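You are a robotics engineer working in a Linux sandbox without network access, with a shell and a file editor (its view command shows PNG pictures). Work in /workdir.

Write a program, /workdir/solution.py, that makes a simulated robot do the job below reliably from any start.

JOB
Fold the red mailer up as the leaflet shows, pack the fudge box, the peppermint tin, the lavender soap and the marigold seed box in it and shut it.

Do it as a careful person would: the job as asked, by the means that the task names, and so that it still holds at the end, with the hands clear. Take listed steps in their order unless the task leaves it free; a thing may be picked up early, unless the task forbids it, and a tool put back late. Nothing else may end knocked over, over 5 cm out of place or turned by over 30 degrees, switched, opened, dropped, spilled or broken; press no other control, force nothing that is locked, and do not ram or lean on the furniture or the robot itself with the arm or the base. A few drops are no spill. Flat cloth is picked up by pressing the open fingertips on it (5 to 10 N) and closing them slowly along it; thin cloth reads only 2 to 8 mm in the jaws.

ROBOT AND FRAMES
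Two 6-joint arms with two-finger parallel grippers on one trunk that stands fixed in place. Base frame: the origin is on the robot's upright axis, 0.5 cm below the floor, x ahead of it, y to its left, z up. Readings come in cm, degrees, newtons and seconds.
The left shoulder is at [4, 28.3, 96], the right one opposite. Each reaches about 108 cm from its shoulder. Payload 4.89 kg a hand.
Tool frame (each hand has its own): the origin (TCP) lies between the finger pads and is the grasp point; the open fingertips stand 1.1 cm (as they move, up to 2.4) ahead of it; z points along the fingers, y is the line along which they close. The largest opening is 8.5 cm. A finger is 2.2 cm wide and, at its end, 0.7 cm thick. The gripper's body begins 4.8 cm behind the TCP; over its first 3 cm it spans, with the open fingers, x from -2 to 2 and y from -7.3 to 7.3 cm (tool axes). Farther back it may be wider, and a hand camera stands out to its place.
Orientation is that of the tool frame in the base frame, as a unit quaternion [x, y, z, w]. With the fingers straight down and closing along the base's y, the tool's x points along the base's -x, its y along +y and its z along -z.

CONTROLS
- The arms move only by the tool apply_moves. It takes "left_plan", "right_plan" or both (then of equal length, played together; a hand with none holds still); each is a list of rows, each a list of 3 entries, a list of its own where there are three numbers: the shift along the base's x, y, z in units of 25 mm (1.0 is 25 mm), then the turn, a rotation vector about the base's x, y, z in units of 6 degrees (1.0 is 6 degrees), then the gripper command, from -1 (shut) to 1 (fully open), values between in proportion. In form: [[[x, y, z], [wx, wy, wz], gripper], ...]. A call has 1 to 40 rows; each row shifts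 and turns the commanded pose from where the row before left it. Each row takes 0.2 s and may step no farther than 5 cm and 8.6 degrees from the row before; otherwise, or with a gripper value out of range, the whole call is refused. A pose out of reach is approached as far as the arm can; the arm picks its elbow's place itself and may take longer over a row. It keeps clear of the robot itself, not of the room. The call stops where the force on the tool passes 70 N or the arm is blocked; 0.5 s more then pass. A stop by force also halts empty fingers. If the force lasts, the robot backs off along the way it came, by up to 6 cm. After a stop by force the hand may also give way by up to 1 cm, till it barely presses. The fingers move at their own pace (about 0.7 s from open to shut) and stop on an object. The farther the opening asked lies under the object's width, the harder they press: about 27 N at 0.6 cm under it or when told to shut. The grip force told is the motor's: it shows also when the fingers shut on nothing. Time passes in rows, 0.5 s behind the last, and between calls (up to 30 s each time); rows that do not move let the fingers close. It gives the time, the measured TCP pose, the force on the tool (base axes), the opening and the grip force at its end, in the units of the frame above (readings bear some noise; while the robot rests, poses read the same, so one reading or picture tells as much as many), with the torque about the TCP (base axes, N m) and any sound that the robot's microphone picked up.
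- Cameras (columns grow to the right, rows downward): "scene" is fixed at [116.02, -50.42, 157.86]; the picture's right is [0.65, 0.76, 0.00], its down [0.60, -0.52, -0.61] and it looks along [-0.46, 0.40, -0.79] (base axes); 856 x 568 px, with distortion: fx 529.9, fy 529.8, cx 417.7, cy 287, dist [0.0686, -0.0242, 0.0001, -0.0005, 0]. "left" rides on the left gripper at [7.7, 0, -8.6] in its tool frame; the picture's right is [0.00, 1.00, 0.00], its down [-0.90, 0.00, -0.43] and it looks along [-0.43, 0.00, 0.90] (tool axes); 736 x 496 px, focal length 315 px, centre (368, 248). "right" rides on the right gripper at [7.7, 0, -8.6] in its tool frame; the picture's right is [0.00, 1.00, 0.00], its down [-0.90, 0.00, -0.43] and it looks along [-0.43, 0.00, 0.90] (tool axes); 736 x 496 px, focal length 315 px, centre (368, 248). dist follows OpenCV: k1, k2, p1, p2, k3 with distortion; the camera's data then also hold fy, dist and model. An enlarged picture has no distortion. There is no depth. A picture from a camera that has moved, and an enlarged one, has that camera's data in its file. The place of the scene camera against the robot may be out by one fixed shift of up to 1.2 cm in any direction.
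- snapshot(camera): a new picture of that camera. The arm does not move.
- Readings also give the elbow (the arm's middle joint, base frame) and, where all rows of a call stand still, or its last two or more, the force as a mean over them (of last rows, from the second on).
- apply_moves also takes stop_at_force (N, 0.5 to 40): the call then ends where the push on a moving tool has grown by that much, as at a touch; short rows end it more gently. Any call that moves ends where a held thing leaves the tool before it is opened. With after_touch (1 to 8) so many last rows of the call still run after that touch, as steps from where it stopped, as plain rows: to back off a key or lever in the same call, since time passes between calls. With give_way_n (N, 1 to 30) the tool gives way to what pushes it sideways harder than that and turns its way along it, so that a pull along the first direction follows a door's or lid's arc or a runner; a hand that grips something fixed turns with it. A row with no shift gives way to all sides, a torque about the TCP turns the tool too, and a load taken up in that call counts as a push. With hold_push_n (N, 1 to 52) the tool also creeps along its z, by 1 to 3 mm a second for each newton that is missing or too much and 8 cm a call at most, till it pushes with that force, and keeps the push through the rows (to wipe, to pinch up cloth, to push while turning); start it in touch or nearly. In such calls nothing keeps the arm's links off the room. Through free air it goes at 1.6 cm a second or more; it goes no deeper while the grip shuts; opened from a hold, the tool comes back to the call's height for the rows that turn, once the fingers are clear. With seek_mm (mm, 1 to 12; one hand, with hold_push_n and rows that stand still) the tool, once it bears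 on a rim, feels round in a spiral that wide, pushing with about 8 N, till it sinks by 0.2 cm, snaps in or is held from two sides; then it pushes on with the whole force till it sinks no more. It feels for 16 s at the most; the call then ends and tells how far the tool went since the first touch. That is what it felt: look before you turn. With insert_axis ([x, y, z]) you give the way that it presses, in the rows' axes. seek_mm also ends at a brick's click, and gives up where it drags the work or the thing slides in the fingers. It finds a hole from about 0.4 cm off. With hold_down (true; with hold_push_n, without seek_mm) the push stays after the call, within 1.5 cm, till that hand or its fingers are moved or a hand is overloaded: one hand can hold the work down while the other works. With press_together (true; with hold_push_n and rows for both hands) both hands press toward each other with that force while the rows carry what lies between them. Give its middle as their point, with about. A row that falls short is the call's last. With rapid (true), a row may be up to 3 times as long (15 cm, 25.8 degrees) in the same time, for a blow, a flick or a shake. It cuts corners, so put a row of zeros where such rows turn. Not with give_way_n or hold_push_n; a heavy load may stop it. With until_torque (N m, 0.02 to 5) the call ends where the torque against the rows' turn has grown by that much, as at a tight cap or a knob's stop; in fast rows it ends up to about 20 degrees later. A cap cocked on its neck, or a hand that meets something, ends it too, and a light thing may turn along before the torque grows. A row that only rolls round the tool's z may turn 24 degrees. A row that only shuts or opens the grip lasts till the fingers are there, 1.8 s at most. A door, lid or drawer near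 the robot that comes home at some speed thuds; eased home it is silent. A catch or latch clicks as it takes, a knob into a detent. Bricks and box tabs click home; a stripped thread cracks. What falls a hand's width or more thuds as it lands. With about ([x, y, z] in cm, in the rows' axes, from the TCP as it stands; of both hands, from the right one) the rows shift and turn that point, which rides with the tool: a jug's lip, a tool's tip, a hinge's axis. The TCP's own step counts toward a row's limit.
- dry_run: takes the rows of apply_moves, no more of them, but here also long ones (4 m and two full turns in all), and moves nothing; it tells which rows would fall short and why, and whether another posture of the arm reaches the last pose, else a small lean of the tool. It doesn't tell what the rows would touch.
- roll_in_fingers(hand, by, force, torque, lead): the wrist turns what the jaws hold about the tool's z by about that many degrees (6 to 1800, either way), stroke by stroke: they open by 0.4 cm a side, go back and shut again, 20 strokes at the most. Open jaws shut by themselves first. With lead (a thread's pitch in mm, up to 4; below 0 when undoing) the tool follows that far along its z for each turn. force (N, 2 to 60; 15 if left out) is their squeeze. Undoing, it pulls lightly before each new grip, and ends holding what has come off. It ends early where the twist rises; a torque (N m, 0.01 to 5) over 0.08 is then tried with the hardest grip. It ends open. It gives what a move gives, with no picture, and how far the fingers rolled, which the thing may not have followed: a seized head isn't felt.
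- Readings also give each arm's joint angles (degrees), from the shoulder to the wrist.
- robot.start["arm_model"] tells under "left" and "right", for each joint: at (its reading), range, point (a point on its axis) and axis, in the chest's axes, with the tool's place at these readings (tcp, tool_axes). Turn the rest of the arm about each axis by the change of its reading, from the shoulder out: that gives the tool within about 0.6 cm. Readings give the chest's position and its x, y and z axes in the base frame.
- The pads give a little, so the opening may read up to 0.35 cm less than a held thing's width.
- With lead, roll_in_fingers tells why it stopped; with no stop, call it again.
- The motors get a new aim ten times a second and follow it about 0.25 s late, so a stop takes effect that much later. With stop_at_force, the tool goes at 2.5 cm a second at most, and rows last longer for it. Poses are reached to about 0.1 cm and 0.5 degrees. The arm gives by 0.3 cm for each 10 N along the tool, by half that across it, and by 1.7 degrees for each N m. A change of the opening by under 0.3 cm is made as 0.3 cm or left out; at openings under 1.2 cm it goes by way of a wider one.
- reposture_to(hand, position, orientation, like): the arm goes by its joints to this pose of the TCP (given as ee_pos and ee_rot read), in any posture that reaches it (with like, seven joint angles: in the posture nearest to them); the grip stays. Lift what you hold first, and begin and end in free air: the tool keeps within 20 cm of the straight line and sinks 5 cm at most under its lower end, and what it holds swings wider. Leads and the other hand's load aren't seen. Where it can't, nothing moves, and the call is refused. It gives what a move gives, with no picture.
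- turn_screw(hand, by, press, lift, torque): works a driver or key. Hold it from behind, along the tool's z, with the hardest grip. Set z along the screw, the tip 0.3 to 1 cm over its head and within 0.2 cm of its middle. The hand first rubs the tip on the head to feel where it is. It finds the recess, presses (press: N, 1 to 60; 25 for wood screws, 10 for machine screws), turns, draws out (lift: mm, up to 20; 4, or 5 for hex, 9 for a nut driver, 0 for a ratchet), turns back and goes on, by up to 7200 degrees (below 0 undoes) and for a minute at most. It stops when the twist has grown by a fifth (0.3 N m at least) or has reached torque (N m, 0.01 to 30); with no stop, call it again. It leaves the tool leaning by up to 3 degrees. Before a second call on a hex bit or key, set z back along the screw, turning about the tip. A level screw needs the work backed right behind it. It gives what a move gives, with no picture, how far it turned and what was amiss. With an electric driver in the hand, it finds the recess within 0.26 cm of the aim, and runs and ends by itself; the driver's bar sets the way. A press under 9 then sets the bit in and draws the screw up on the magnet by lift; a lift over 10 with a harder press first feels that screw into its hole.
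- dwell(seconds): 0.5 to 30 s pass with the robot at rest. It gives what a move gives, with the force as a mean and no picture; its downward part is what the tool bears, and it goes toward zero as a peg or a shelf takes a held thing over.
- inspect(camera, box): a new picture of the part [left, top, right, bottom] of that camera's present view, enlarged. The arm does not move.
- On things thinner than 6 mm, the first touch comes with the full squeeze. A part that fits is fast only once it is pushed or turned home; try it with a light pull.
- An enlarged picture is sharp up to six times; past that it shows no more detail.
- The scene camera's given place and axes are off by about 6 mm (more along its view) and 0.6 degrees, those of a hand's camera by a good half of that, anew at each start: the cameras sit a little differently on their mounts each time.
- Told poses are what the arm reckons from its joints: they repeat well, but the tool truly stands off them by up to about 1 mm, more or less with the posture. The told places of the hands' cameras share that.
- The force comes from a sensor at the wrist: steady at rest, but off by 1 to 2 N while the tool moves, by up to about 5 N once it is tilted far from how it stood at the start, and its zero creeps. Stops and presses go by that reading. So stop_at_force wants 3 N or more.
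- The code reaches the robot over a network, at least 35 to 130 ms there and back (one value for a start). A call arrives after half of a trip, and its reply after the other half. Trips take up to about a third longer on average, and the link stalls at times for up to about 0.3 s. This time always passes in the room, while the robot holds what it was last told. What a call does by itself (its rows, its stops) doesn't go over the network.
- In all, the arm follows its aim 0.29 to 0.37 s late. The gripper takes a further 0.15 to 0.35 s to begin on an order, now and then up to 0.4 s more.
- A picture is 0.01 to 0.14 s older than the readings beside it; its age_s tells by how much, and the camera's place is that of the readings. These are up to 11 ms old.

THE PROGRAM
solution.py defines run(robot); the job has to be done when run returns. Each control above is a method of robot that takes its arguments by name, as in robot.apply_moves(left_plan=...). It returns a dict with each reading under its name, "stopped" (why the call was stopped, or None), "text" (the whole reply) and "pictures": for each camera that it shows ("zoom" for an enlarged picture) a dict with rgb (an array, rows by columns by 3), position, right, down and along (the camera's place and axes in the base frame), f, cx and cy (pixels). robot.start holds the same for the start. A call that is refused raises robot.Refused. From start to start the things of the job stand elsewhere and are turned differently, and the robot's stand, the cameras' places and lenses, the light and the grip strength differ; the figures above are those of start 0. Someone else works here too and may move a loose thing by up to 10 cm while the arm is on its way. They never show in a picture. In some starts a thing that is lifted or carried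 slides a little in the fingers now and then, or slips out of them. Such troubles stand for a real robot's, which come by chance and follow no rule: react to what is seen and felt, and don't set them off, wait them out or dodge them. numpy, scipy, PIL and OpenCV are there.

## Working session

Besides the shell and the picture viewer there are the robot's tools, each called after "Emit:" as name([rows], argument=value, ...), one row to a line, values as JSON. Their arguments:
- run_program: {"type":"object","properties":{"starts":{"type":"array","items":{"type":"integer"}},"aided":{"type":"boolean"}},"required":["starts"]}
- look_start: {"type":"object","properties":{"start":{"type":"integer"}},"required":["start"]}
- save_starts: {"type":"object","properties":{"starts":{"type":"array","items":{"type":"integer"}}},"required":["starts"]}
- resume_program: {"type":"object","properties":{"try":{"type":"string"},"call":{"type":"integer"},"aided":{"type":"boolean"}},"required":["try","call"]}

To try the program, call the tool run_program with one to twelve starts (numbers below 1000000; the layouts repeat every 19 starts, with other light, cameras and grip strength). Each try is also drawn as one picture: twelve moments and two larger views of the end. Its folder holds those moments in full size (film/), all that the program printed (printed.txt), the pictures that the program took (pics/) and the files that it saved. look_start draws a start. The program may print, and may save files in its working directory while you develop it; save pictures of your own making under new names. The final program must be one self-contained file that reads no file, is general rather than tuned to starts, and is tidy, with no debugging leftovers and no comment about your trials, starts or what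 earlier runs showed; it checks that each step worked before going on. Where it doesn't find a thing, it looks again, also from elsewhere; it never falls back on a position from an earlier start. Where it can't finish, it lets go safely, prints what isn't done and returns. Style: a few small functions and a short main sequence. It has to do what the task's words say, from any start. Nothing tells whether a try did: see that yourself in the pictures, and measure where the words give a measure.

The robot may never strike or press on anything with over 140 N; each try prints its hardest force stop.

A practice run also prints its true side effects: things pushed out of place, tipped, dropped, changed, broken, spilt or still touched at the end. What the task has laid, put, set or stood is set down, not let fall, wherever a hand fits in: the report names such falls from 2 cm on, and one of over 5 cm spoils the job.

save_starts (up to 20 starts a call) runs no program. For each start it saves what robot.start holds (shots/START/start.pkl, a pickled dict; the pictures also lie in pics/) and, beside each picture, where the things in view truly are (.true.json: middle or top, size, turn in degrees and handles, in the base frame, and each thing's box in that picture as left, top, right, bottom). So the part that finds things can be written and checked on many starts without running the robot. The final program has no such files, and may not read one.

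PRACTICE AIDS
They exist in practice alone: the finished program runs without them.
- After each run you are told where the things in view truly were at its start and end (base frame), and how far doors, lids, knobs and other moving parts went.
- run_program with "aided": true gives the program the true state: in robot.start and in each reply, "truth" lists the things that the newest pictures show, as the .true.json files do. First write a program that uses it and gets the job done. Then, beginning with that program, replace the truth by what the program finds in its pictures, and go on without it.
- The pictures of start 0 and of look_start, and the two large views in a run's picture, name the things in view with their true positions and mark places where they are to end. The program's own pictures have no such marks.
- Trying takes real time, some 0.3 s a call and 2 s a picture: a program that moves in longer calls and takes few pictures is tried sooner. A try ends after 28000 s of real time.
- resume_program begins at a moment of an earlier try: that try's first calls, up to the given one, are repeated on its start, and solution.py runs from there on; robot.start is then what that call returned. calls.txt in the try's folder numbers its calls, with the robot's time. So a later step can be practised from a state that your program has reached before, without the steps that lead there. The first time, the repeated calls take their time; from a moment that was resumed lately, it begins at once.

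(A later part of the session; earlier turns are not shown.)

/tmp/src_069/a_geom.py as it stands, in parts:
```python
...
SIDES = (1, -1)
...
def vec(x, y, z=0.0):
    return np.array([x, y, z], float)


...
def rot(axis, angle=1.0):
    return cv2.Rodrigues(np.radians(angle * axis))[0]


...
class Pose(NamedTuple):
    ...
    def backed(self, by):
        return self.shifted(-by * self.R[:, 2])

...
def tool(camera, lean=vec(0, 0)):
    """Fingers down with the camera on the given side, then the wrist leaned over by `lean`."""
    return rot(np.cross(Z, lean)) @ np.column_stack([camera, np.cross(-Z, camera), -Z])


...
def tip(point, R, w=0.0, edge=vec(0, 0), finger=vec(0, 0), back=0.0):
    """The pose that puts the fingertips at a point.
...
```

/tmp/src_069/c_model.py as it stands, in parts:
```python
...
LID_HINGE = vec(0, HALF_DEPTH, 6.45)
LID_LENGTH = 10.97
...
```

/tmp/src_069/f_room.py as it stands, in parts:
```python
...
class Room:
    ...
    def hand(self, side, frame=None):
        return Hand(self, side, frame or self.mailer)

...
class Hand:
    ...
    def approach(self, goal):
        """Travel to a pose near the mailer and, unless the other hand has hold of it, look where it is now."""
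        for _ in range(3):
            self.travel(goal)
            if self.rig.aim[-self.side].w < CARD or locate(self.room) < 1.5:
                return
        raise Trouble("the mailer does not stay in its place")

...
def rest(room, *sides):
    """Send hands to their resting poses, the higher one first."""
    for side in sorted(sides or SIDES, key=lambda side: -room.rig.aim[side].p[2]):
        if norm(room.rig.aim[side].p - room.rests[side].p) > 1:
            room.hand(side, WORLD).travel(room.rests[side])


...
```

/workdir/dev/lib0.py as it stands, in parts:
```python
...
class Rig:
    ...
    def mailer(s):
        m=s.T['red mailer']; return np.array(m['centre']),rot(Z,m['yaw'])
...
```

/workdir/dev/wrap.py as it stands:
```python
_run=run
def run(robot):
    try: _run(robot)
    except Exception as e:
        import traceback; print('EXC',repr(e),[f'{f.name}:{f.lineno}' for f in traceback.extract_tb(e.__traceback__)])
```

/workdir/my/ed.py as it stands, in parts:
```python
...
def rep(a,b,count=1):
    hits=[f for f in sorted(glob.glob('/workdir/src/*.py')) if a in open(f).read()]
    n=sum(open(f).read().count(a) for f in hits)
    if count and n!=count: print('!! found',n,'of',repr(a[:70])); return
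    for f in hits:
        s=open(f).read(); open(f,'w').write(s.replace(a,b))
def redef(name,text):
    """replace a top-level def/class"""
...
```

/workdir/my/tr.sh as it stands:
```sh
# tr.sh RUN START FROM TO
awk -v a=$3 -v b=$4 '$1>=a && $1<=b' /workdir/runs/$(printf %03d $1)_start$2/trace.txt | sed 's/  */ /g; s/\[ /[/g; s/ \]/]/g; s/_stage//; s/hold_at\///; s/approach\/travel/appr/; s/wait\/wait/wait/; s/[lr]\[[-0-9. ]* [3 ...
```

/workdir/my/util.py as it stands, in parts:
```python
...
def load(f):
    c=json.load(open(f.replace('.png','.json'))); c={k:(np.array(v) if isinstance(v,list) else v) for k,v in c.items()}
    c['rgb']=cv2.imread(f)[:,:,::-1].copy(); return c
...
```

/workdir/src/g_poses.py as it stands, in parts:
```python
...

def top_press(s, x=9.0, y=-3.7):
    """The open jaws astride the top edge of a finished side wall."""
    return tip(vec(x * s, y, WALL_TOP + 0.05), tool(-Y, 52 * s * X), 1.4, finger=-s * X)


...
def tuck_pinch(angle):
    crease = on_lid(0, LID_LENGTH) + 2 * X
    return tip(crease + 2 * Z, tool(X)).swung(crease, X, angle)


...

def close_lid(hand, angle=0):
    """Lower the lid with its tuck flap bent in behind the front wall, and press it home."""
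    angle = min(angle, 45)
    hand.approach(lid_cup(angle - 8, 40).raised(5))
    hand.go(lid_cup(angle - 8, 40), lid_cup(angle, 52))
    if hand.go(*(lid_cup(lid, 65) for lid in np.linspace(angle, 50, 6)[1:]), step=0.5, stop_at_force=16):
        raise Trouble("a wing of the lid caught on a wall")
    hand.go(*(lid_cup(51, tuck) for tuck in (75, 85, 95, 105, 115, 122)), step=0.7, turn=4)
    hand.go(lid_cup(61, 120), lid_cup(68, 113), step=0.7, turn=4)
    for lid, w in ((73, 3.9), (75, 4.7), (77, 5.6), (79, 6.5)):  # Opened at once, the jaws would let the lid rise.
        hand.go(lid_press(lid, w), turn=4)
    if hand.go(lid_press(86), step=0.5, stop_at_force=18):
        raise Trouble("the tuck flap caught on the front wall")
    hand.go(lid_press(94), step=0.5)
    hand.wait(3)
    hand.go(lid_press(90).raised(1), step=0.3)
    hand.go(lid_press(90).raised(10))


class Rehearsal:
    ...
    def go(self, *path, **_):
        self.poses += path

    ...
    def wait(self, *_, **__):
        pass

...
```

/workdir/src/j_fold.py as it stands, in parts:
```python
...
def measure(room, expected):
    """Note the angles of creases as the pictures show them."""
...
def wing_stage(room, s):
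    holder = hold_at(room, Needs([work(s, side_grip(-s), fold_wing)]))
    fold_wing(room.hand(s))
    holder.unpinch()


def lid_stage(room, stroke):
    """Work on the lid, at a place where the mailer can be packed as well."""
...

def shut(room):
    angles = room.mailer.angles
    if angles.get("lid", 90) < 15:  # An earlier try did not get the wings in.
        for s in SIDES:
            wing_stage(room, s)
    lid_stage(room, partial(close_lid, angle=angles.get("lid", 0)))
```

```bash
cd /workdir; cat src/b_rig.py; cat src/a_geom.py
```

```text
class Rig:
    """Moves both arms and keeps the poses they were last told."""

    def __init__(self, robot):
        self.robot, self.reading, self.clicks, self.load = robot, robot.start, 0, None
        self.aim = {side: self.measured(side) for side in SIDES}

    def read(self, side, what):
        return np.array(self.reading[f"{NAME[side]}_{what}"], float)

    def measured(self, side):
        return Pose(self.read(side, "ee_pos"), Rotation.from_quat(self.read(side, "ee_rot")).as_matrix(),
                    min(OPEN, float(self.read(side, "gripper_width"))))

    def take(self, reply):
        self.reading = reply
        self.clicks += sum(line.count("click") for line in reply["text"].splitlines() if line.startswith("heard"))
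        if reply["stopped"]:
            self.stay()

    def stay(self):
        """After a stop, both arms go on from where they are."""
        self.aim = {side: self.measured(side).opened(self.aim[side].w) for side in SIDES}

    def wait(self, seconds):
        self.take(self.robot.dwell(seconds=seconds))

    def arrived(self, side):
        """Whether a hand is where it was told, but for the give of its arm."""
        return norm(self.measured(side).p - self.aim[side].p) < 2.5 + norm(self.read(side, "ft_force")) / 30

    def row(self, side, pose):
        last, self.aim[side] = self.aim[side], pose
        twist = Rotation.from_matrix(pose.R @ last.R.T).as_rotvec(degrees=True)
        return [((pose.p - last.p) / 2.5).tolist(), (twist / 6).tolist(), float(np.clip(2 * pose.w / OPEN - 1, -1, 1))]

    def move(self, paths, step=3.5, turn=8, **options):
        """Move the hands along their paths together; tells whether a touch or a lost load ended the move."""
        todo = {side: subdivide(self.aim[side], paths.get(side, [self.aim[side]]), step, turn) for side in SIDES}
        moving = list(paths)
        while count := max(map(len, todo.values())):
            todo = {side: poses + poses[-1:] * (count - len(poses)) for side, poses in todo.items()}
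            plans = {f"{NAME[side]}_plan": [self.row(side, pose) for pose in todo[side][:40]] for side in moving}
            self.take(self.robot.apply_moves(**plans, **options))
            stop = self.reading["stopped"]
            if not stop and all(map(self.arrived, moving)):
                todo = {side: poses[40:] for side, poses in todo.items()}
                continue
            self.stay()
            slipped = stop and "left the tool" in stop
            if slipped and not self.load:
                # A card that slides out between the pads ends a call too; both hands then go on as planned.
                done, moving = min(int(re.search(r"row (\d+)", stop)[1]), count - 1), SIDES
                todo = {side: subdivide(self.aim[side], [poses[done]], min(step, 0.7), turn) + poses[done + 1:]
                        for side, poses in todo.items()}
            elif slipped or stop and "stop_at_force" in options:
                return True
            else:
                raise Trouble(f"an arm was held up: {stop or 'out of reach'}")
        return False


"""Fold the red mailer, pack the four goods in it and shut it.

Lengths are in cm and angles in degrees.  The mailer's frame has its origin on
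the table under the middle of its floor, x to its right and y towards its lid.
A side is +1 for right and -1 for left, of the robot as well as of the mailer.
"""
import re
from contextlib import suppress
from functools import partial
from itertools import product
from typing import NamedTuple

import cv2
import numpy as np
from scipy import ndimage
from scipy.optimize import least_squares
from scipy.spatial import cKDTree
from scipy.spatial.transform import Rotation

X, Y, Z = np.eye(3)
SIDES = (1, -1)
NAME = {1: "right", -1: "left"}
OPEN = 8.5


class Trouble(Exception):
    """A step did not work."""


# ---------------------------------------------------------------- geometry

def vec(x, y, z=0.0):
    return np.array([x, y, z], float)


def norm(v):
    return np.linalg.norm(v, axis=-1)


def cos(angle):
    return np.cos(np.radians(angle))


def sin(angle):
    return np.sin(np.radians(angle))


def heading(angle):
    return vec(cos(angle), sin(angle))


def bearing(v):
    return np.degrees(np.arctan2(v[1], v[0]))


def wrap(angle):
    return (angle + 180) % 360 - 180


def rot(axis, angle=1.0):
    return cv2.Rodrigues(np.radians(angle * axis))[0]


def grid(*axes):
    return np.stack(np.meshgrid(*axes, indexing="ij"), -1).reshape(-1, len(axes)).astype(float)


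def shortfall(margin):
    """Cost of the margins that are below zero."""
    return np.minimum(margin, 0) ** 2


class Pose(NamedTuple):
    """Place, orientation and opening of a gripper."""
    p: np.ndarray
    R: np.ndarray
    w: float

    def shifted(self, by):
        return self._replace(p=self.p + by)

    def raised(self, by):
        return self.shifted(by * Z)

    def backed(self, by):
        return self.shifted(-by * self.R[:, 2])

    def opened(self, w):
        return self._replace(w=w)

    def swung(self, pivot, axis, angle):
        turn = rot(axis, angle)
        return Pose(pivot + turn @ (self.p - pivot), turn @ self.R, self.w)


def stacked(poses):
    """Many poses as one Pose of arrays."""
    return Pose(*(np.array(field, float) for field in zip(*poses)))


class Frame:
    """A frame that lies on the table."""

    def __init__(self, origin, yaw):
        self.origin, self.yaw = np.array(origin, float), yaw

    @property
    def axes(self):
        return rot(Z, self.yaw)

    def outward(self, points):
        return points @ self.axes.T + self.origin

    def inward(self, points):
        return (points - self.origin) @ self.axes

    def world(self, pose):
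        return Pose(self.outward(pose.p), self.axes @ pose.R, pose.w)

    def local(self, pose):
        return Pose(self.inward(pose.p), self.axes.T @ pose.R, pose.w)


def tool(camera, lean=vec(0, 0)):
    """Fingers down with the camera on the given side, then the wrist leaned over by `lean`."""
    return rot(np.cross(Z, lean)) @ np.column_stack([camera, np.cross(-Z, camera), -Z])


def tip_ahead(w):
    """How far the fingertips stand ahead of the TCP at an opening."""
    return np.sqrt(5.75 ** 2 - (w / 2 - 0.57) ** 2) - 3.3


def tip(point, R, w=0.0, edge=vec(0, 0), finger=vec(0, 0), back=0.0):
    """The pose that puts the fingertips at a point.

    `finger` picks the finger and `edge` the edge of its pad that lie in these
    directions; `back` moves the spot from the pad towards the finger's back.
    """
    spot = vec(1.1 * np.sign(edge @ R[:, 0]), (w / 2 + back) * np.sign(finger @ R[:, 1]), tip_ahead(w))
    return Pose(point - R @ spot, R, w)


def subdivide(start, path, step, turn):
    """The path from `start` on, in steps no longer than `step` and `turn`."""
    steps = []
    for end in path:
        shift, twist = end.p - start.p, Rotation.from_matrix(end.R @ start.R.T).as_rotvec(degrees=True)
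        count = max(1, int(np.ceil(max(norm(shift) / step, norm(twist) / turn))))
        steps += [Pose(start.p + shift * k / count, rot(twist, k / count) @ start.R, end.w)
                  for k in range(1, count + 1)]
        start = end
    return steps


# ---------------------------------------------------------------- the arms

def arm_base(side):
    return vec(6, -42 * side, 96)


def solve_arm(side, pose):
    """Elbow, forearm's end and both wrist points, and the room left to the arm's limits in cm."""
    def dot(a, b):
        return (a * b).sum(-1)

    mirror = vec(1, side, 1)
    x, z = pose.R[..., 0] * mirror, pose.R[..., 2] * mirror
    wrist = (pose.p - arm_base(side)) * mirror - 24.2 * z
    pan = np.arctan2(wrist[..., 1], wrist[..., 0]) - np.arcsin(np.minimum(1, 13.4 / norm(wrist[..., :2])))
    out = np.stack([np.cos(pan), np.sin(pan), 0 * pan], -1)
    across = np.cross(Z, out)
    link = np.cross(z, across)
    link /= norm(link)[..., None] + 1e-9
    knuckle = wrist - 10 * link
    span = np.hypot(dot(knuckle, out), knuckle[..., 2])
    bend = np.arccos(np.clip((span ** 2 - 42.5 ** 2 - 39.2 ** 2) / (2 * 42.5 * 39.2), -1, 1))
    lift = (np.arctan2(dot(knuckle, out), knuckle[..., 2])
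            - np.arctan2(39.2 * np.sin(bend), 42.5 + 39.2 * np.cos(bend)))
    pitch = np.degrees(lift + bend + np.arctan2(link[..., 2], dot(link, out)))
    swing = np.degrees(np.arcsin(np.clip(dot(z, across), -1, 1)))
    roll = np.degrees(np.arctan2(dot(np.cross(x, link), z), -dot(link, x)))
    elbow = 42.5 * (np.sin(lift)[..., None] * out + np.cos(lift)[..., None] * Z)
    spare = np.min([81.7 - span, span - 15, (268 - pitch) / 3, (pitch + 60) / 3,
                    (80 - abs(swing)) / 3, (172 - abs(roll)) / 3], 0)
    points = (elbow, knuckle - 12.7 * across, knuckle, wrist)
    return [p * mirror + arm_base(side) for p in points], spare


def trunk_gap(points):
    """How far these points are from the plate that carries the arms, and from the mast on it."""
    return np.minimum(norm(np.maximum(points[..., ::2] - [17, 80], 0)), norm(points[..., :2] - [-7, 0]) - 3)


def arm_balls(side, pose):
    """Centres and radii of balls that cover arm and hand, and the room left to the arm's limits."""
    (elbow, end, knuckle, wrist), spare = solve_arm(side, pose)
    balls = [(elbow + (end - elbow) * part, 5) for part in np.linspace(0, 1, 6)]
    balls += [((end + knuckle) / 2, 4.5), (knuckle, 6), (wrist, 6)]
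    w, ahead = pose.w, tip_ahead(pose.w)
    hand = [(0, 0, -17, 4.2), (0, 0, -13, 4.2), (0, 0, -9.5, 4), (8.3, 0, -9.8, 2.2), (5, 0, -10, 1.7),
            (-4.5, 0, -9, 1.9)]
    for k in SIDES:
        hand += [(0, k * (w / 2 + 0.35), ahead - 0.9, 0.9), (0, k * (w / 2 + 1), ahead - 3.2, 1.4),
                 (0, k * (w / 3 + 2.4), -3.5, 1.9), (0, k * (w / 8 + 4.3), -6.2, 2.1)]
    for *place, radius in hand:
        balls.append((pose.p + sum(pose.R[..., k] * np.asarray(place[k])[..., None] for k in range(3)), radius))
    centres, radii = np.stack([centre for centre, _ in balls], -2), np.array([radius for _, radius in balls])
    return centres, radii, np.minimum(spare, 2 * (trunk_gap(centres) - radii).min(-1))


def hides(side, pose, eye, rays):
    """Which of the rays from an eye run into an arm."""
    centres, radii, _ = arm_balls(side, pose)
    centres = np.vstack([np.linspace(arm_base(side), centres[0], 6) + 7 * side * Y, centres]) - eye
    tangents = np.sqrt(np.maximum(norm(centres) ** 2 - (1.3 * np.r_[[9] * 6, radii]) ** 2, 0))
    return (rays / norm(rays)[..., None] @ centres.T > tangents)[..., norm(centres) > 2.5].any(-1)


def arm_gap(poses):
    """The distance between the two arms."""
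    (right, radii, _), (left, _, _) = (arm_balls(side, poses[side]) for side in SIDES)
    return (norm(right[..., None, :] - left[..., None, :, :]) - radii - radii[:, None]).min((-2, -1))
```

```bash
cd /workdir; cat my/ed.py; cat my/build.py; cat src/c_model.py | head -120
```

```text
import glob
def rep(a,b,count=1):
    hits=[f for f in sorted(glob.glob('/workdir/src/*.py')) if a in open(f).read()]
    n=sum(open(f).read().count(a) for f in hits)
    if count and n!=count: print('!! found',n,'of',repr(a[:70])); return
    for f in hits:
        s=open(f).read(); open(f,'w').write(s.replace(a,b))
def redef(name,text):
    """replace a top-level def/class"""
    import re
    for f in sorted(glob.glob('/workdir/src/*.py')):
        s=open(f).read(); m=re.search(rf'^(def|class) {name}\b.*?(?=\n\n\n|\Z)',s,re.S|re.M)
        if m:
            t=text.strip('\n'); open(f,'w').write(s[:m.start()]+t+s[m.end()+(0 if t else 3):]); return
    print('!! no def',name)
"""build.py [final] [upto=K] [resume=RUN:START:K] [extra=FILE]"""
import sys,glob,base64,zlib,pickle
o=dict(a.split('=') if '=' in a else (a,1) for a in sys.argv[1:])
s=''.join(open(f).read() for f in sorted(glob.glob('/workdir/src/[a-z]_*.py')))
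if 'extra' in o: s+=open(o['extra']).read()
if 'final' not in o:
    w=open('/workdir/my/wrap.py').read().replace('_UPTO = 99',f"_UPTO = {o.get('upto',99)}")
    if 'resume' in o:
        r,st,k=o['resume'].split(':'); f=glob.glob(f'/workdir/runs/{int(r):03d}_start{st}/state_{k}.pkl')[0]; b=open(f,'rb').read()
        w=w.replace('_RESUME = None',f"_RESUME = _pk.loads(_zl.decompress(_b64.b64decode({base64.b64encode(zlib.compress(b))!r})))")
        print(f.split('/')[3],'call',pickle.loads(b)['n'])
    s+=w
compile(s,'solution.py','exec'); open('/workdir/solution.py','w').write(s); print(s.count('\n'),'lines')
# ---------------------------------------------------------------- the mailer

CARD = 0.3
HALF_DEPTH = 5.65
HALF_WIDTH = 9.33
WALL_TOP = 6.6
LID_HINGE = vec(0, HALF_DEPTH, 6.45)
LID_LENGTH = 10.97
WING_HINGE = 8.17
EARS_BENT_OUT = -33  # The side flaps push a wall's ears back while that wall is folded far over.


def die_cut():
    """Each panel's parent, a point on its crease, the crease's axis and its outline, lying flat."""
    def mirrored(half):
        return half + [(-x, y) for x, y in half[::-1]]

    ear = [(9, 5.88), (9, 11.63), (11.65, 11.45), (14.08, 10.05), (14.08, 6.27), (13.65, 5.88)]
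    wing = [(8.2, 12.25), (9.05, 12.42), (9.9, 12.8), (10.7, 13.4), (11.6, 14.28), (12.5, 15.47),
            (13.38, 16.86), (13.38, 20.3), (8.17, 22.15)]
    tuck = [(7.6, 22.92), (7.53, 26.45), (7.36, 27.2), (6.9, 27.85), (6.2, 28.3), (5.4, 28.45)]
    panels = {
        "floor": (None, (0, 0), X, mirrored([(9.33, -5.65), (9.33, 5.65)])),
        "front": ("floor", (0, -5.65), -X, mirrored([(9.05, -5.65), (9.05, -11.9)])),
        "back": ("floor", (0, 5.65), X, mirrored([(9.05, 5.65), (9.05, 11.95)])),
        "lid": ("back", (0, 11.95), X, mirrored([(8.2, 11.95), (8.17, 22.15), (8.03, 22.92)])),
        "tuck": ("lid", (0, 22.92), X, mirrored(tuck)),
    }
    for s in SIDES:
        for name, parent, crease, outline in (
                ("front ear", "front", 9, [(x, -y) for x, y in ear]),
                ("back ear", "back", 9, ear),
                ("wing", "lid", 8.17, wing),
                ("outer", "floor", 9.33, [(9.33, -5.7), (15.62, -5.7), (15.62, 5.7), (9.33, 5.7)]),
                ("top", ("outer", s), 15.62, [(15.62, -5.3), (16.32, -5.3), (16.32, 5.3), (15.62, 5.3)]),
                ("inner", ("top", s), 16.32, [(16.32, -5.3), (22.15, -4.95), (22.15, 4.95), (16.32, 5.3)])):
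            panels[name, s] = (parent, (s * crease, 0), -s * Y, [(s * x, y) for x, y in outline])
    return {name: (parent, vec(*crease, CARD / 2), axis, np.array([vec(x, y, CARD / 2) for x, y in outline]))
            for name, (parent, crease, axis, outline) in panels.items()}


PANELS = die_cut()


def along_outline(outline, step):
    """Points along a closed outline, and its direction at each."""
    points, directions = [], []
    for a, b in zip(outline, np.roll(outline, -1, 0)):
        count = int(norm(b - a) / step) + 1
        points += [a + (b - a) * (k + 0.5) / count for k in range(count)]
        directions += [(b - a) / norm(b - a)] * count
    return np.array(points), np.array(directions)


class Mailer(Frame):
    """Where the mailer is, and how far each of its creases is folded."""

    def __init__(self, origin, yaw, angles=()):
        super().__init__(origin, yaw)
        self.angles = dict(angles)

    def panels(self, changes=None):
        """Each panel's outline and normal in the base frame."""
        angles = {**self.angles, **(changes or {})}
        placed, panels = {None: (self.axes, self.origin)}, {}
        for name, (parent, crease, axis, outline) in PANELS.items():
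            (R, shift), fold = placed[parent], rot(axis, angles.get(name, 0))
            R, shift = placed[name] = R @ fold, shift + R @ (crease - fold @ crease)
            panels[name] = outline @ R.T + shift, R[:, 2]
        return panels

    def cloud(self):
        """Points spread over all the panels."""
        points = []
        for outline, _ in self.panels().values():
            middle = outline.mean(0)
            points += [along_outline(middle + (outline - middle) * part, 1.2)[0] for part in (1, 0.7, 0.4, 0.1)]
        return np.vstack(points)


FLAT_BLANK = Mailer(vec(0, 0), 0).cloud()
```

```bash
cd /workdir; cat src/f_room.py
```

```text
# ---------------------------------------------------------------- the room

WORLD = Frame(vec(0, 0), 0)
CAMERAS = ("scene", "left", "right")


class Room:
    """The robot, and what it knows of the table and the things on it."""

    def __init__(self, robot):
        self.rig = Rig(robot)
        self.errors = {camera: np.zeros(6) for camera in CAMERAS}
        self.mailer = self.leaflet = self.table = self.work_spot = None
        self.goods = {}
        self.rests = {side: resting_pose(side, robot.start["pictures"]["scene"]["position"]) for side in SIDES}

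    def view(self, camera, reply):
        return View(camera, reply["pictures"][camera], self.errors[camera], self.rig.aim)

    def look(self, *cameras):
        return [self.view(camera, self.rig.robot.snapshot(camera=camera)) for camera in cameras or CAMERAS]

    def hand(self, side, frame=None):
        return Hand(self, side, frame or self.mailer)

    def table_gap(self, points):
        """How far inside the table's edge these points lie."""
        return read_pixels(self.table.T + 50, points[None] - vec(MAP_X[0], MAP_Y[0]))[0] - 50

    def leaflet_gap(self, points):
        local, slope = self.leaflet.inward(points), on_leaflet([0], [1])[0]
        return norm(local - np.clip(local[..., :1], -21, 21) * X - np.clip(local @ slope, 0, 30)[..., None] * slope)

    def strain(self, side, poses):
        """For each pose, how near it brings the arm to its limits and to the leaflet."""
        centres, radii, spare = arm_balls(side, poses)
        if self.leaflet is None:
            return shortfall(spare - 5)
        return shortfall(spare - 5) + shortfall((self.leaflet_gap(centres) - radii).min(-1) - 4)

    def crowding(self, side, poses, skip=None):
        """For each pose, how near it brings the arm and its load to the other arm and the things."""
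        centres, radii, _ = arm_balls(side, poses)
        cost = shortfall(arm_gap({side: poses, -side: self.rig.aim[-side]}) - 3)
        if self.mailer:
            things = [self.mailer] + [good for name, good in self.goods.items() if name != skip]
            tree = cKDTree(np.vstack([thing.cloud() for thing in things]))
            heights = centres[..., 2] - self.mailer.origin[2]
            gaps = np.minimum(tree.query(centres, distance_upper_bound=9)[0], heights + 1.5)
            cost += shortfall(gaps - radii - 2).sum(-1)
            if self.rig.load:
                cost += 3 * shortfall(tree.query(poses.p)[0] - 6.5) + shortfall(self.table_gap(poses.p) - 5) / 10
        return cost


def unwound(side, pose):
    """A pose as place, lean and the camera's bearing, counted so that the wrist doesn't wind up."""
    back = -pose.R[:, 2]
    lean = heading(bearing(back)) * np.degrees(np.arccos(min(back[2], 1)))
    camera = bearing(rot(np.cross(lean, Z)) @ pose.R[:, 0])
    home = bearing(pose.p - arm_base(side)) + 180 - 12 * side
    return np.r_[pose.p, lean, home + wrap(camera - home)]


def route(room, side, goal):
    """The clearest of several ways through free air to a pose."""
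    start, end = unwound(side, room.rig.aim[side]), unwound(side, goal)
    ways, (low, high) = [], sorted([start[2], end[2]])
    heights = [low, high] + [low + rise for rise in (4, 9, 15, 22, 30)]
    for height, detour in product(heights, (0 * X, 15 * X, -15 * X, 15 * Y, -15 * Y)):
        first, last = start.copy(), end.copy()
        first[2], last[2] = np.maximum([start[2], end[2]], height)
        stops = [start, first, (first + last) / 2 + np.r_[detour, 0, 0, 0, 0], last, end]
        way = [Pose(q[:3], tool(heading(q[6]), q[3:6]), room.rig.aim[side].w if b is first else goal.w)
               for a, b in zip(stops, stops[1:])
               for q in np.linspace(a, b, 1 + int(np.ceil(max(norm((b - a)[:3]) / 3, norm((b - a)[3:]) / 7))))[1:]]
        ways.append(way + [goal])

    def cost(way):
        poses = stacked(way)
        return len(way) + ((room.strain(side, poses) + room.crowding(side, poses)) ** 2).sum()

    return min(ways, key=cost)


class Hand:
    """One hand, with its poses given in some frame."""

    def __init__(self, room, side, frame):
        self.room, self.rig, self.side, self.frame = room, room.rig, side, frame

    @property
    def aim(self):
        return self.frame.local(self.rig.aim[self.side])

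    @property
    def measured(self):
        return self.frame.local(self.rig.measured(self.side))

    @property
    def lag(self):
        return self.measured.p - self.aim.p

    @property
    def force(self):
        return self.rig.read(self.side, "ft_force") @ self.frame.axes

    @property
    def grip(self):
        return self.rig.read(self.side, "grasp_force")

    def holds(self, force=0.5):
        """Whether the jaws press with more than this force; a faint reading is taken several times."""
        readings = [self.grip]
        while len(readings) < 4 and abs(readings[0] - force) < 0.8:
            self.wait(0.5)
            readings.append(self.grip)
        return np.mean(readings) > force

    def go(self, *path, **options):
        return self.rig.move({self.side: [self.frame.world(pose) for pose in path]}, **options)

    def travel(self, goal):
        """Go through free air, where the hand's true pose also puts right any drift of its aim."""
        self.rig.move({self.side: route(self.room, self.side, self.frame.world(goal))})
        self.wait(0.5)
        self.rig.aim[self.side] = self.rig.measured(self.side).opened(goal.w)

    def approach(self, goal):
        """Travel to a pose near the mailer and, unless the other hand has hold of it, look where it is now."""
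        for _ in range(3):
            self.travel(goal)
            if self.rig.aim[-self.side].w < CARD or locate(self.room) < 1.5:
                return
        raise Trouble("the mailer does not stay in its place")

    def wait(self, seconds):
        self.rig.wait(seconds)

    def press(self, pose):
        """Hold the card down at this pose, by the give of the arm."""
        self.approach(pose.raised(4))
        self.go(pose.raised(1.2))
        self.go(pose.raised(-1.3), step=0.7)

    def release(self):
        pose = self.aim
        self.go(pose.raised(1), pose.raised(4).opened(pose.w + 0.6), step=0.8)

    def expect(self, layers, patience=2):
        """Check that, within so many seconds, the jaws close on these layers of card."""
        for _ in range(patience):
            if abs(self.measured.w - layers * CARD - 0.05) < 0.25:
                return
            self.wait(1)
        raise Trouble(f"the jaws read {self.measured.w} cm on {layers} layers of card")

    def pinch(self, pose):
        """Take the front wall or a finished side wall between the pads."""
        layers, opening = (1, 6) if abs(pose.p[0]) < 7 else (3, 3.5)
        self.approach(pose.backed(6).opened(opening))
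        self.go(pose.opened(opening), step=2)
        self.go(pose)
        self.expect(layers)
        self.room.mailer.angles["front"] = 90

    def unpinch(self):
        pose = self.aim.opened(3.5)
        self.go(pose)
        self.go(pose.backed(5))

    def bear(self, pose):
        """Bear down on a wall till it has given way to this pose, and stay there while its crease sets."""
        for _ in range(20):
            way = pose.p - self.measured.p
            self.go(pose.shifted(way * min(1, 2 / norm(way) - 1)))
            self.wait(1)
            if self.measured.p[2] < pose.p[2] + 0.1:
                break
        self.wait(2)


def lookout(side, x, y, camera, lean):
    """A pose high over the table."""
    return Pose(vec(x, -side * y, 114), tool(heading(-side * camera), lean * heading(-side * camera)), OPEN)


def resting_pose(side, eye):
    """The lookout for an idle hand that hides the least of the table from the scene camera."""
    rays = grid(range(35, 100, 4), range(-30, 25, 4), [75]) - eye
    return min((lookout(side, *at) for at in ((52, 44, 105, 15), (38, 46, 120, 15), (60, 56, 95, 20))),
               key=lambda pose: round(hides(side, pose, eye, rays).mean(), 1))


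def rest(room, *sides):
    """Send hands to their resting poses, the higher one first."""
    for side in sorted(sides or SIDES, key=lambda side: -room.rig.aim[side].p[2]):
        if norm(room.rig.aim[side].p - room.rests[side].p) > 1:
            room.hand(side, WORLD).travel(room.rests[side])


def look_around(room):
    """Pictures from one pair of lookouts after another."""
    rest(room)
    yield room.look()
    for at in ((68, 24, 160, 0), (42, 52, 205, 0), (38, 20, 180, -10)):
        for side in SIDES:
            room.hand(side, WORLD).travel(lookout(side, *at))
        yield room.look()
```

```bash
cd /workdir; cp -r src /tmp/src_078; cat > /tmp/e1.py <<'EOF'
import sys; sys.path.insert(0,'/workdir/my')
from ed import *
rep("def top_press(s, x=9.0, y=-3.7):","def top_press(s, x=9.0, y=-2.0):")
redef("on_lid",'''
def on_lid(angle, radius, lift=0.0, x=-3.5):
    """A point on the lid, which stands upright at 0 and is shut at 90; near the holding hand, lest the mailer turn."""
    return LID_HINGE + rot(X, angle) @ vec(x, lift, radius)
''')
rep("    crease = on_lid(0, LID_LENGTH) + 2 * X","    crease = on_lid(0, LID_LENGTH, x=2)")
rep('''def close_lid(hand, angle=0):''','''def lift_lid(hand):
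    """Push a half-open lid so far back that it stands upright again."""
    def under(angle, radius):
        return tip(on_lid(angle, radius), tool(X, -45 * Y))

    hand.approach(under(78, 18))
    hand.go(under(86, 16), under(84, 11), *(under(angle, 9.5) for angle in range(60, -41, -20)), step=1.2)
    hand.wait(3)
    hand.go(under(0, 9.5), under(35, 11), under(35, 11).backed(8), step=2)


def close_lid(hand, angle=0):''')
redef("shut",'''
def shut(room):
    angles = room.mailer.angles
    if angles.get("lid", 90) < 20:  # An earlier try did not get the wings in.
        for s in SIDES:
            wing_stage(room, s)
    elif angles.get("lid", 90) < 70:  # Or not the tuck flap.
        lid_stage(room, lift_lid)
        rest(room)
        measure(room, {"lid": 0, "tuck": 42})
    lid_stage(room, partial(close_lid, angle=angles.get("lid", 0)))
''')
EOF
python3 /tmp/e1.py; cat my/wrap.py; grep -n "def fold_angle" -A32 src/d_vision.py src/e_things.py | cut -d- -f3- | head -60; python3 my/build.py resume=78:122:16
```

```text
# ======== dev wrapper
import pickle as _pk, traceback as _tb, builtins as _bi, time as _tm, base64 as _b64, zlib as _zl
np.set_printoptions(precision=1, suppress=True, linewidth=200)
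_LOG = None
def _log(*a):
    global _LOG
    if _LOG is None: _LOG = open('log.txt', 'w')
    _bi.print(*a, file=_LOG, flush=True)
class _Px:
    def __init__(s, r): s.r = r; s.Refused = r.Refused; s.start = r.start; s.n = 0; s.T = {}; s.old = {}; s.t = 0; s.np = 0; s.see(r.start)
    def see(s, r):
        for t in r.get('truth', []):
            n = t['name'].replace('red mailer ', ''); s.T[n] = t
            if n in GOODS or 'leaflet' in n:
                c = np.array(t['centre']); o = s.old.setdefault(n, c)
                if norm(c - o) > .4:
                    s.old[n] = c
                    if not any(w in _where() for w in ('set_down', 'pack', 'squeeze')) and not (_R.rig.load and _R.rig.load.good.name == n): _log('  MOVED', s.n, _where(), n, c - o)
        s.t = r.get('time_s', s.t)
    def __getattr__(s, k):
        def f(**kw):
            r = getattr(s.r, k)(**kw); s.n += 1; s.see(r); s.np += k == 'snapshot'
            if r.get('stopped') and 'stop_at_force' not in kw: _log('  STOP', s.n, _where(), r['stopped'][:60])
            for l in r['text'].split('\n'):
                if l.startswith('heard'): _log('  ', s.n, _where(), l[:60])
            if k not in ('snapshot', 'inspect'):
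                with open('trace.txt', 'a') as o:
                    m = _R.mailer or WORLD
                    _bi.print(s.n, _where(), *[f"{h[0]}{m.inward(np.array(r[h+'_ee_pos']))} F{(np.array(r[h+'_ft_force'])@m.axes).round().astype(int)} w{r[h+'_gripper_width']}"+(f" g{r[h+'_grasp_force']:.0f}" if r[h+'_grasp_force']>.5 else '') for h in ('left', 'right')], _err(), _ang('tr'), file=o)
            return r
        return f
def _where(): return '/'.join(f.name for f in _tb.extract_stack() if f.name[0] not in '_<' and f.name not in ('f', 'g', 'go', 'move', 'run', 'carry_out') and f.filename == _where.__code__.co_filename)
def _err():
    t = _P.T.get('red mailer'); m = _R.mailer
    if not t or not m: return ''
    return f"e{(10*m.inward(np.array(t['centre'])-.15*Z)).round().astype(int)} {wrap(t['yaw']-m.yaw):.0f}" + (f" tilt{t['tilt']}" if t['tilt'] else '')
def _ang(key):
    out = []; old = _P.old.setdefault(key, {})
    for n, t in sorted(_P.T.items()):
        if 'now' in t and abs(t['now'] - old.get(n, 0)) > 1.9: old[n] = t['now']; out.append(''.join(x[0] for x in n.split()) + '=' + str(round(t['now'])))
    return ' '.join(out)
def _hook(name, after):
    if name not in globals(): return
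    fn = globals()[name]
    def g(*a, **k):
        r = fn(*a, **k); after(r, *a); return r
    globals()[name] = g
_N = [0]
def _good(r, room, views, name, *a):
    g = room.goods.get(name); t = _P.T.get(name)
    _log('  sight', f'p{_P.np}', name[:5], r, *([g.origin[:2], round(g.yaw)] if g else []), *([f"e{(10*g.inward(np.array(t['centre'])))[:2].round()} {(t['yaw']-g.yaw+90)%180-90:.0f} ds{g.size-t['size']} tilt{t['tilt']}"] if g and t else []))
_hook('fit_mailer', lambda r, *a: _N.__setitem__(0, r))
_hook('locate', lambda r, *a: _log('  loc', _P.n, f'p{_P.np}', _where().split('/', 1)[-1].replace('/approach',''), f'{r:.1f} n{_N[0]}', _err(), _ang('log')))
_hook('measure', lambda r, room, e, *a: e and _log('  meas', _P.n, f'p{_P.np}', *[f"{k if isinstance(k,str) else k[0]}:{round(room.mailer.angles[k])}" for k in e], '|', _ang('log')))
def _dump(r, room, e):
    if e: _pk.dump(dict(np=_P.np, e=e, aim={s: tuple(p) for s, p in room.rig.aim.items()}, errors=room.errors, mailer=vars(room.mailer), leaflet=vars(room.leaflet),
                        true={n: t['now'] for n, t in _P.T.items() if 'now' in t}), open(f'meas_{_P.n:03d}.pkl', 'wb'))
_hook('measure', _dump)
_hook('sight', _good)
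_hook('best_place', lambda r, *a: _log('  place', f'{r[0]:.0f}', r[1].origin[:2], round(r[1].yaw)))
_RESUME = None
_UPTO = 99
def _stage(k, title, fn):
    tried = []
    def g(room, *a):
        tried.append(1)
        if room.mailer and len(tried) == 1:
            _pk.dump(dict(k=k, n=_P.n, clicks=room.rig.clicks, aim={s: tuple(p) for s, p in room.rig.aim.items()}, errors=room.errors, table=room.table.astype(np.float32), ws=room.work_spot, mailer=vars(room.mailer),
                          leaflet=vars(room.leaflet), goods={n: vars(g) for n, g in room.goods.items()}), open(f'state_{k}.pkl', 'wb'))
        _log(f'#{k} {title} call {_P.n} t={_P.t:.0f}')
        try: fn(room, *a)
        except Trouble as e: _log('  TROUBLE', _P.n, e, [f.name for f in _tb.extract_tb(e.__traceback__)][1:]); raise
        if title.startswith('pack') and _P.start.get('truth'):
            n = title[12:]; rest(room, -1); _log('  inside', lies_inside(room, n, 1), room.mailer.inward(np.array(_P.T[n]['centre'])), _P.T[n]['tilt'])
    return g
_Room = Room
def Room(robot):
    global _R
    if _RESUME: robot.start = {**robot.r.dwell(seconds=.5), 'pictures': robot.r.snapshot(camera='scene')['pictures']}
    _R = room = _Room(robot)
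    if _RESUME:
        d = _RESUME; mk = lambda c, v: (o := c.__new__(c), o.__dict__.update(v))[0]
        room.rig.aim = {s: Pose(*p) for s, p in d['aim'].items()}; room.errors = d['errors']; room.table = d["table"]; room.work_spot = d["ws"]
        room.mailer = mk(Mailer, d['mailer']); room.leaflet = mk(Frame, d['leaflet']); room.goods = {n: mk(Good, v) for n, v in d['goods'].items()}
        _P.n = d['n'] + 2; room.rig.clicks = d.get('clicks', 0)
        if d.get('live'):
            room.look(); t = _P.T['red mailer']; room.mailer.origin[:2] = t['centre'][:2]; room.mailer.yaw = t['yaw']
            room.rig.aim = {s: (m := room.rig.measured(s)).opened(0 if room.rig.read(s, 'grasp_force') > 15 else m.w) for s in SIDES}
    return room
_run = run
def run(robot):
    global _P, stages
    _P = _Px(robot)
    _S = [(t, _stage(k, t, fn), *a) for k, (t, fn, *a) in enumerate(stages())][(_RESUME or {}).get('k', 0):_UPTO]; stages = lambda: _S
    globals()['print'] = lambda *a: (_log('PRINT', *a), _bi.print(*a))
    try: _run(_P)
    except Exception as e: _log('EXC', repr(e), [f'{f.name}:{f.lineno}' for f in _tb.extract_tb(e.__traceback__)])
    _log('END', _P.n, f't={_P.t:.0f}', _ang('end'))
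src/e_things.py:1:def fold_angle(views, mailer, name, leaflet):
    """Of the angles at which the mailer's outline fits the red in the pictures, the one closest to the expected."""
    angles = np.arange(-60 if "ear" in name[0] else 0, 115, 3)
    match = np.zeros(len(angles))
    for view in views:
        shapes = [view.silhouette(outline for outline, _ in mailer.panels({name: angle}).values()) for angle in angles]
        shown = np.any(shapes, 0) & (view.red_share > 0.2) & (view.value > 0.1)
        if shown.sum() > 100:
            red = shown & (view.red_share > 0.55 * np.median(view.red_share[shown]))
            votes = np.where(red, 1, -1 * ((view.value > 0.25) & ~view.robot))
            votes[view.silhouette([leaflet.outward(on_leaflet([-22, 22], [0, 31]))])] = 0
            pixel_area = max(view.scale(mailer.panels()[name][0].mean(0)), 1) ** -2
            match += [votes[shape].sum() * pixel_area for shape in shapes]
    likely = angles[match >= match.max() - 3]
    return likely[abs(likely - mailer.angles[name]).argmin()]


def map_table(views, mailer, leaflet):
    """For each point of the map, how far inside the table's edge it lies."""
    points, votes = map_points(mailer.origin[2]), 0
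    for view in views:
        coloured = (view.saturation > 0.2) & (view.red_share < 0.25) & ~view.robot
        votes += view.sample(view.pale - 2.0 * coloured, points) * (1 if view.camera == "scene" else 0.3)
    near = (leaflet.inward(points)[..., 1] < 12) & (norm(points - mailer.origin) < 62)
    seen = ndimage.binary_opening((votes > 0.5) & near, np.ones((3, 3)))
    parts, _ = ndimage.label(seen)
    beside = cKDTree(mailer.cloud()).query(points)[0] < 4
    touching = [part for part in np.unique(parts[beside]) if part and (parts == part).sum() > 150]
    if not touching:
        raise Trouble("the table was not found")
    top = np.zeros(seen.shape, np.uint8)
    cv2.fillConvexPoly(top, cv2.convexHull(np.int32(np.argwhere(np.isin(parts, touching))[:, ::-1])), 1)
    return ndimage.distance_transform_edt(top) - ndimage.distance_transform_edt(1 - top) + 0.5 - top
078_start122 call 648
1974 lines
```

Emit:
resume_program(try="078_start122", call=648, aided=true)

```text
start 122: the program ran to its end; ended at 1267 s after 35 calls; force stops 0; side effects: none; picture: runs/079_start122/film.png
truly, at the start (base frame, cm): red mailer middle [68.8, -9.1, 75.1], turned 20.0 degrees; fudge box middle [26.8, -10.3, 76.0], turned 65.0 degrees; red mailer inside top [68.6, -8.7, 75.3], turned 20.0 degrees; peppermint tin middle [35.1, 2.4, 75.9], turned -82.0 degrees; lavender soap middle [97.8, -12.0, 76.0], turned 101.0 degrees; marigold seed box middle [90.7, -20.8, 75.8], turned 28.0 degrees; mailer leaflet middle [64.0, 32.9, 88.2], turned -1.0 degrees; red mailer tuck flap middle [59.8, 15.0, 75.1], turned to -0.0 degrees (shut 90.0, open 0.0); red mailer left front ear middle [61.1, -21.2, 75.1], turned to -0.0 degrees (shut 90.0, open 0.0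); red mailer lid middle [62.7, 7.3, 75.1], turned to -0.0 degrees (shut 90.0, open 0.0); red mailer right lid wing middle [72.5, 11.0, 75.1], turned to 0.0 degrees (shut 90.0, open 0.0); red mailer left wall top middle [53.8, -14.7, 75.1], turned to 0.0 degrees (shut 90.0, open 0.0); red mailer left inner wall middle [50.6, -15.9, 75.1], turned to 0.0 degrees (shut 90.0, open 0.0); red mailer left outer wall middle [57.1, -13.5, 75.1], turned to -0.0 degrees (shut 90.0, open 0.0); red mailer front wall middle [71.9, -17.3, 75.1], turned to 0.0 degrees (shut 90.0, open 0.0); red mailer left lid wing middle [52.8, 3.6, 75.1], turned to 0.0 degrees (shut 90.0, open 0.0)
truly, at the end (base frame, cm): mailer leaflet middle [64.0, 32.9, 88.2], turned -1.0 degrees; brass thumb nut middle [70.1, 56.5, 75.7], turned 178.0 degrees
truly, parts that move: red mailer tuck flap turns from 90 (shut) to 0 (open) degrees: -0 at the start, -0 to 112.7 on the way, 88.1 at the end; red mailer left front ear turns from 90 (shut) to 0 (open) degrees: -0 at the start, -51.7 to 159.4 on the way, 89.6 at the end; red mailer lid turns from 90 (shut) to 0 (open) degrees: -0 at the start, -1 to 91.5 on the way, 91.5 at the end; red mailer right lid wing turns from 90 (shut) to 0 (open) degrees: 0 at the start, 0 to 162.2 on the way, 93 at the end; red mailer left wall top turns from 90 (shut) to 0 (open) degrees: 0 at the start, 0 to 98.2 on the way, 91.4 at the end; red mailer left inner wall turns from 90 (shut) to 0 (open) degrees: 0 at the start, 0 to 110.3 on the way, 88 at the end; red mailer left outer wall turns from 90 (shut) to 0 (open) degrees: -0 at the start, -0 to 90.4 on the way, 89.6 at the end; red mailer front wall turns from 90 (shut) to 0 (open) degrees: 0 at the start,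 0 to 153.1 on the way, 89.4 at the end
```

```bash
cd /workdir; sh my/tr.sh 79 122 655 674 | cut -c1-200; python3 - <<'EOF'
import pickle
d=pickle.load(open('runs/078_start131/state_16.pkl','rb'))
d['n']=733; d['live']=1; d['mailer']['angles'].update(lid=54,tuck=40)
pickle.dump(d,open('runs/078_start131/state_16b.pkl','wb'))
EOF
python3 my/build.py resume=78:131:16b
```

```text
656 lid/press l[-11.3 -2. 8.8] F[1 -4 -3] w1.36 e[1 -1 0] 1 rlw=93
657 lid/press l[-11.3 -2. 7.1] F[1 -3 17] w1.47 g8 e[1 -1 0] 1 riw=87
658 close_lid/appr l[-11.3 -2. 7.1] F[1 -4 17] w1.47 g8 r[-3.6 9.1 25.8] F[2 -1 1] w5.72 e[1 -1 0] 1 
659 appr/wait l[-11.3 -2. 7.1] F[0 -4 17] w1.47 g8 r[-3.5 9. 25.8] F[1 -1 1] w5.72 e[1 -1 0] 1 
663 lid/close_lid l[-11.3 -2. 7.1] F[1 -3 17] w1.47 g9 r[-3.5 6.7 20.3] F[1 -1 0] w5.43 e[1 -1 0] 1 l=2 rwt=92
664 lid/close_lid l[-11.3 -2. 7.1] F[1 -3 17] w1.47 g8 r[-3.5 -2.7 14.2] F[2 1 3] w5.13 e[1 -1 0] 1 l=50 tf=58
665 lid/close_lid l[-11.3 -1.9 7.1] F[1 -2 18] w1.47 g8 r[-3.5 -2.9 13.4] F[2 -6 4] w3.19 g2 e[0 0 0] 1 l=55 tf=113
666 lid/close_lid l[-11.3 -1.9 7.1] F[1 -1 17] w1.47 g8 r[-3.5 -4.6 10.6] F[0 -5 3] w3.61 g2 e[0 0 0] 1 l=71 tf=104
667 lid/close_lid l[-11.3 -1.9 7.1] F[1 -2 17] w1.47 g9 r[-3.5 -4.6 10.4] F[1 1 0] w3.92 g1 e[0 0 0] 1 
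668 lid/close_lid l[-11.3 -1.9 7.1] F[1 -2 17] w1.47 g8 r[-3.5 -4.9 9.9] F[1 1 1] w4.75 g1 e[0 0 0] 1 
669 lid/close_lid l[-11.3 -1.9 7.1] F[1 -2 18] w1.47 g8 r[-3.4 -5.4 9.3] F[1 -1 0] w5.63 e[0 0 0] 1 l=76 tf=100
670 lid/close_lid l[-11.3 -1.9 7.1] F[1 -2 18] w1.47 g8 r[-3.5 -5.9 8.7] F[0 -1 0] w6.56 e[0 0 0] 1 
671 lid/close_lid l[-11.3 -1.9 7.1] F[1 -2 17] w1.47 g8 r[-3.5 -6. 7.8] F[2 -1 2] w6.56 e[0 0 0] 1 l=83 tf=96
672 lid/close_lid l[-11.3 -1.9 7.1] F[1 -2 18] w1.47 g8 r[-3.5 -6. 6.7] F[1 -2 3] w6.56 g2 e[0 0 0] 1 l=92 tf=88
673 close_lid/wait l[-11.3 -1.9 7.1] F[1 -2 18] w1.47 g8 r[-3.4 -6. 6.7] F[0 -1 3] w6.56 g1 e[0 0 0] 1 
674 lid/close_lid l[-11.3 -1.9 7.1] F[1 -2 18] w1.47 g8 r[-3.5 -6. 8.2] F[1 -1 -1] w6.56 e[0 0 0] 1 
078_start131 call 733
1974 lines
```

Emit:
resume_program(try="078_start131", call=733, aided=true)

```text
start 131: the program ran to its end; ended at 1497 s after 61 calls; force stops 0; side effects: none; picture: runs/080_start131/film.png
truly, at the start (base frame, cm): red mailer middle [54.5, 0.7, 73.8], turned -109.0 degrees; fudge box middle [34.1, -12.2, 74.6], turned 161.0 degrees; red mailer inside top [54.8, 0.6, 74.0], turned -109.0 degrees; peppermint tin middle [37.5, 14.6, 74.5], turned 40.0 degrees; lavender soap middle [94.4, 14.3, 74.7], turned -48.0 degrees; marigold seed box middle [105.2, -10.5, 74.5], turned 95.0 degrees; red mailer left front ear middle [50.0, 14.4, 73.8], turned to -0.0 degrees (shut 90.0, open 0.0); red mailer left wall top middle [59.7, 15.8, 73.8], turned to 0.0 degrees (shut 90.0, open 0.0); red mailer left inner wall middle [60.8, 19.0, 73.8], turned to 0.0 degrees (shut 90.0, open 0.0); red mailer left outer wall middle [58.6, 12.5, 73.8], turned to -0.0 degrees (shut 90.0, open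 0.0); mailer leaflet middle [72.0, 36.1, 86.9], turned -4.0 degrees; red mailer front wall middle [46.2, 3.6, 73.8], turned to 0.0 degrees (shut 90.0, open 0.0); red mailer left back ear middle [66.4, 8.7, 73.8], turned to 0.0 degrees (shut 90.0, open 0.0); red mailer right lid wing middle [67.5, -15.0, 73.8], turned to 0.0 degrees (shut 90.0, open 0.0); red mailer right back ear middle [58.9, -13.0, 73.8], turned to 0.0 degrees (shut 90.0, open 0.0); red mailer back wall middle [62.8, -2.2, 73.8], turned to -0.0 degrees (shut 90.0, open 0.0)
truly, at the end (base frame, cm): mailer leaflet middle [72.0, 36.1, 86.9], turned -4.0 degrees
truly, parts that move: red mailer left front ear turns from 90 (shut) to 0 (open) degrees: -0 at the start, -63.5 to 159.3 on the way, 89.5 at the end; red mailer left wall top turns from 90 (shut) to 0 (open) degrees: 0 at the start, 0 to 98.2 on the way, 93.9 at the end; red mailer left inner wall turns from 90 (shut) to 0 (open) degrees: 0 at the start, 0 to 110.4 on the way, 85.4 at the end; red mailer left outer wall turns from 90 (shut) to 0 (open) degrees: -0 at the start, -0 to 90.4 on the way, 89.6 at the end; red mailer front wall turns from 90 (shut) to 0 (open) degrees: 0 at the start, 0 to 156.5 on the way, 89.4 at the end; red mailer left back ear turns from 90 (shut) to 0 (open) degrees: 0 at the start, -47.3 to 147.6 on the way, 89.5 at the end; red mailer right lid wing turns from 90 (shut) to 0 (open) degrees: 0 at the start, 0 to 161.7 on the way, 92.7 at the end; red mailer right back ear turns from 90 (shut) to 0 (open) degrees: 0 at the start, -47.3 to 146.3 on the way, 89.5 at the end
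```

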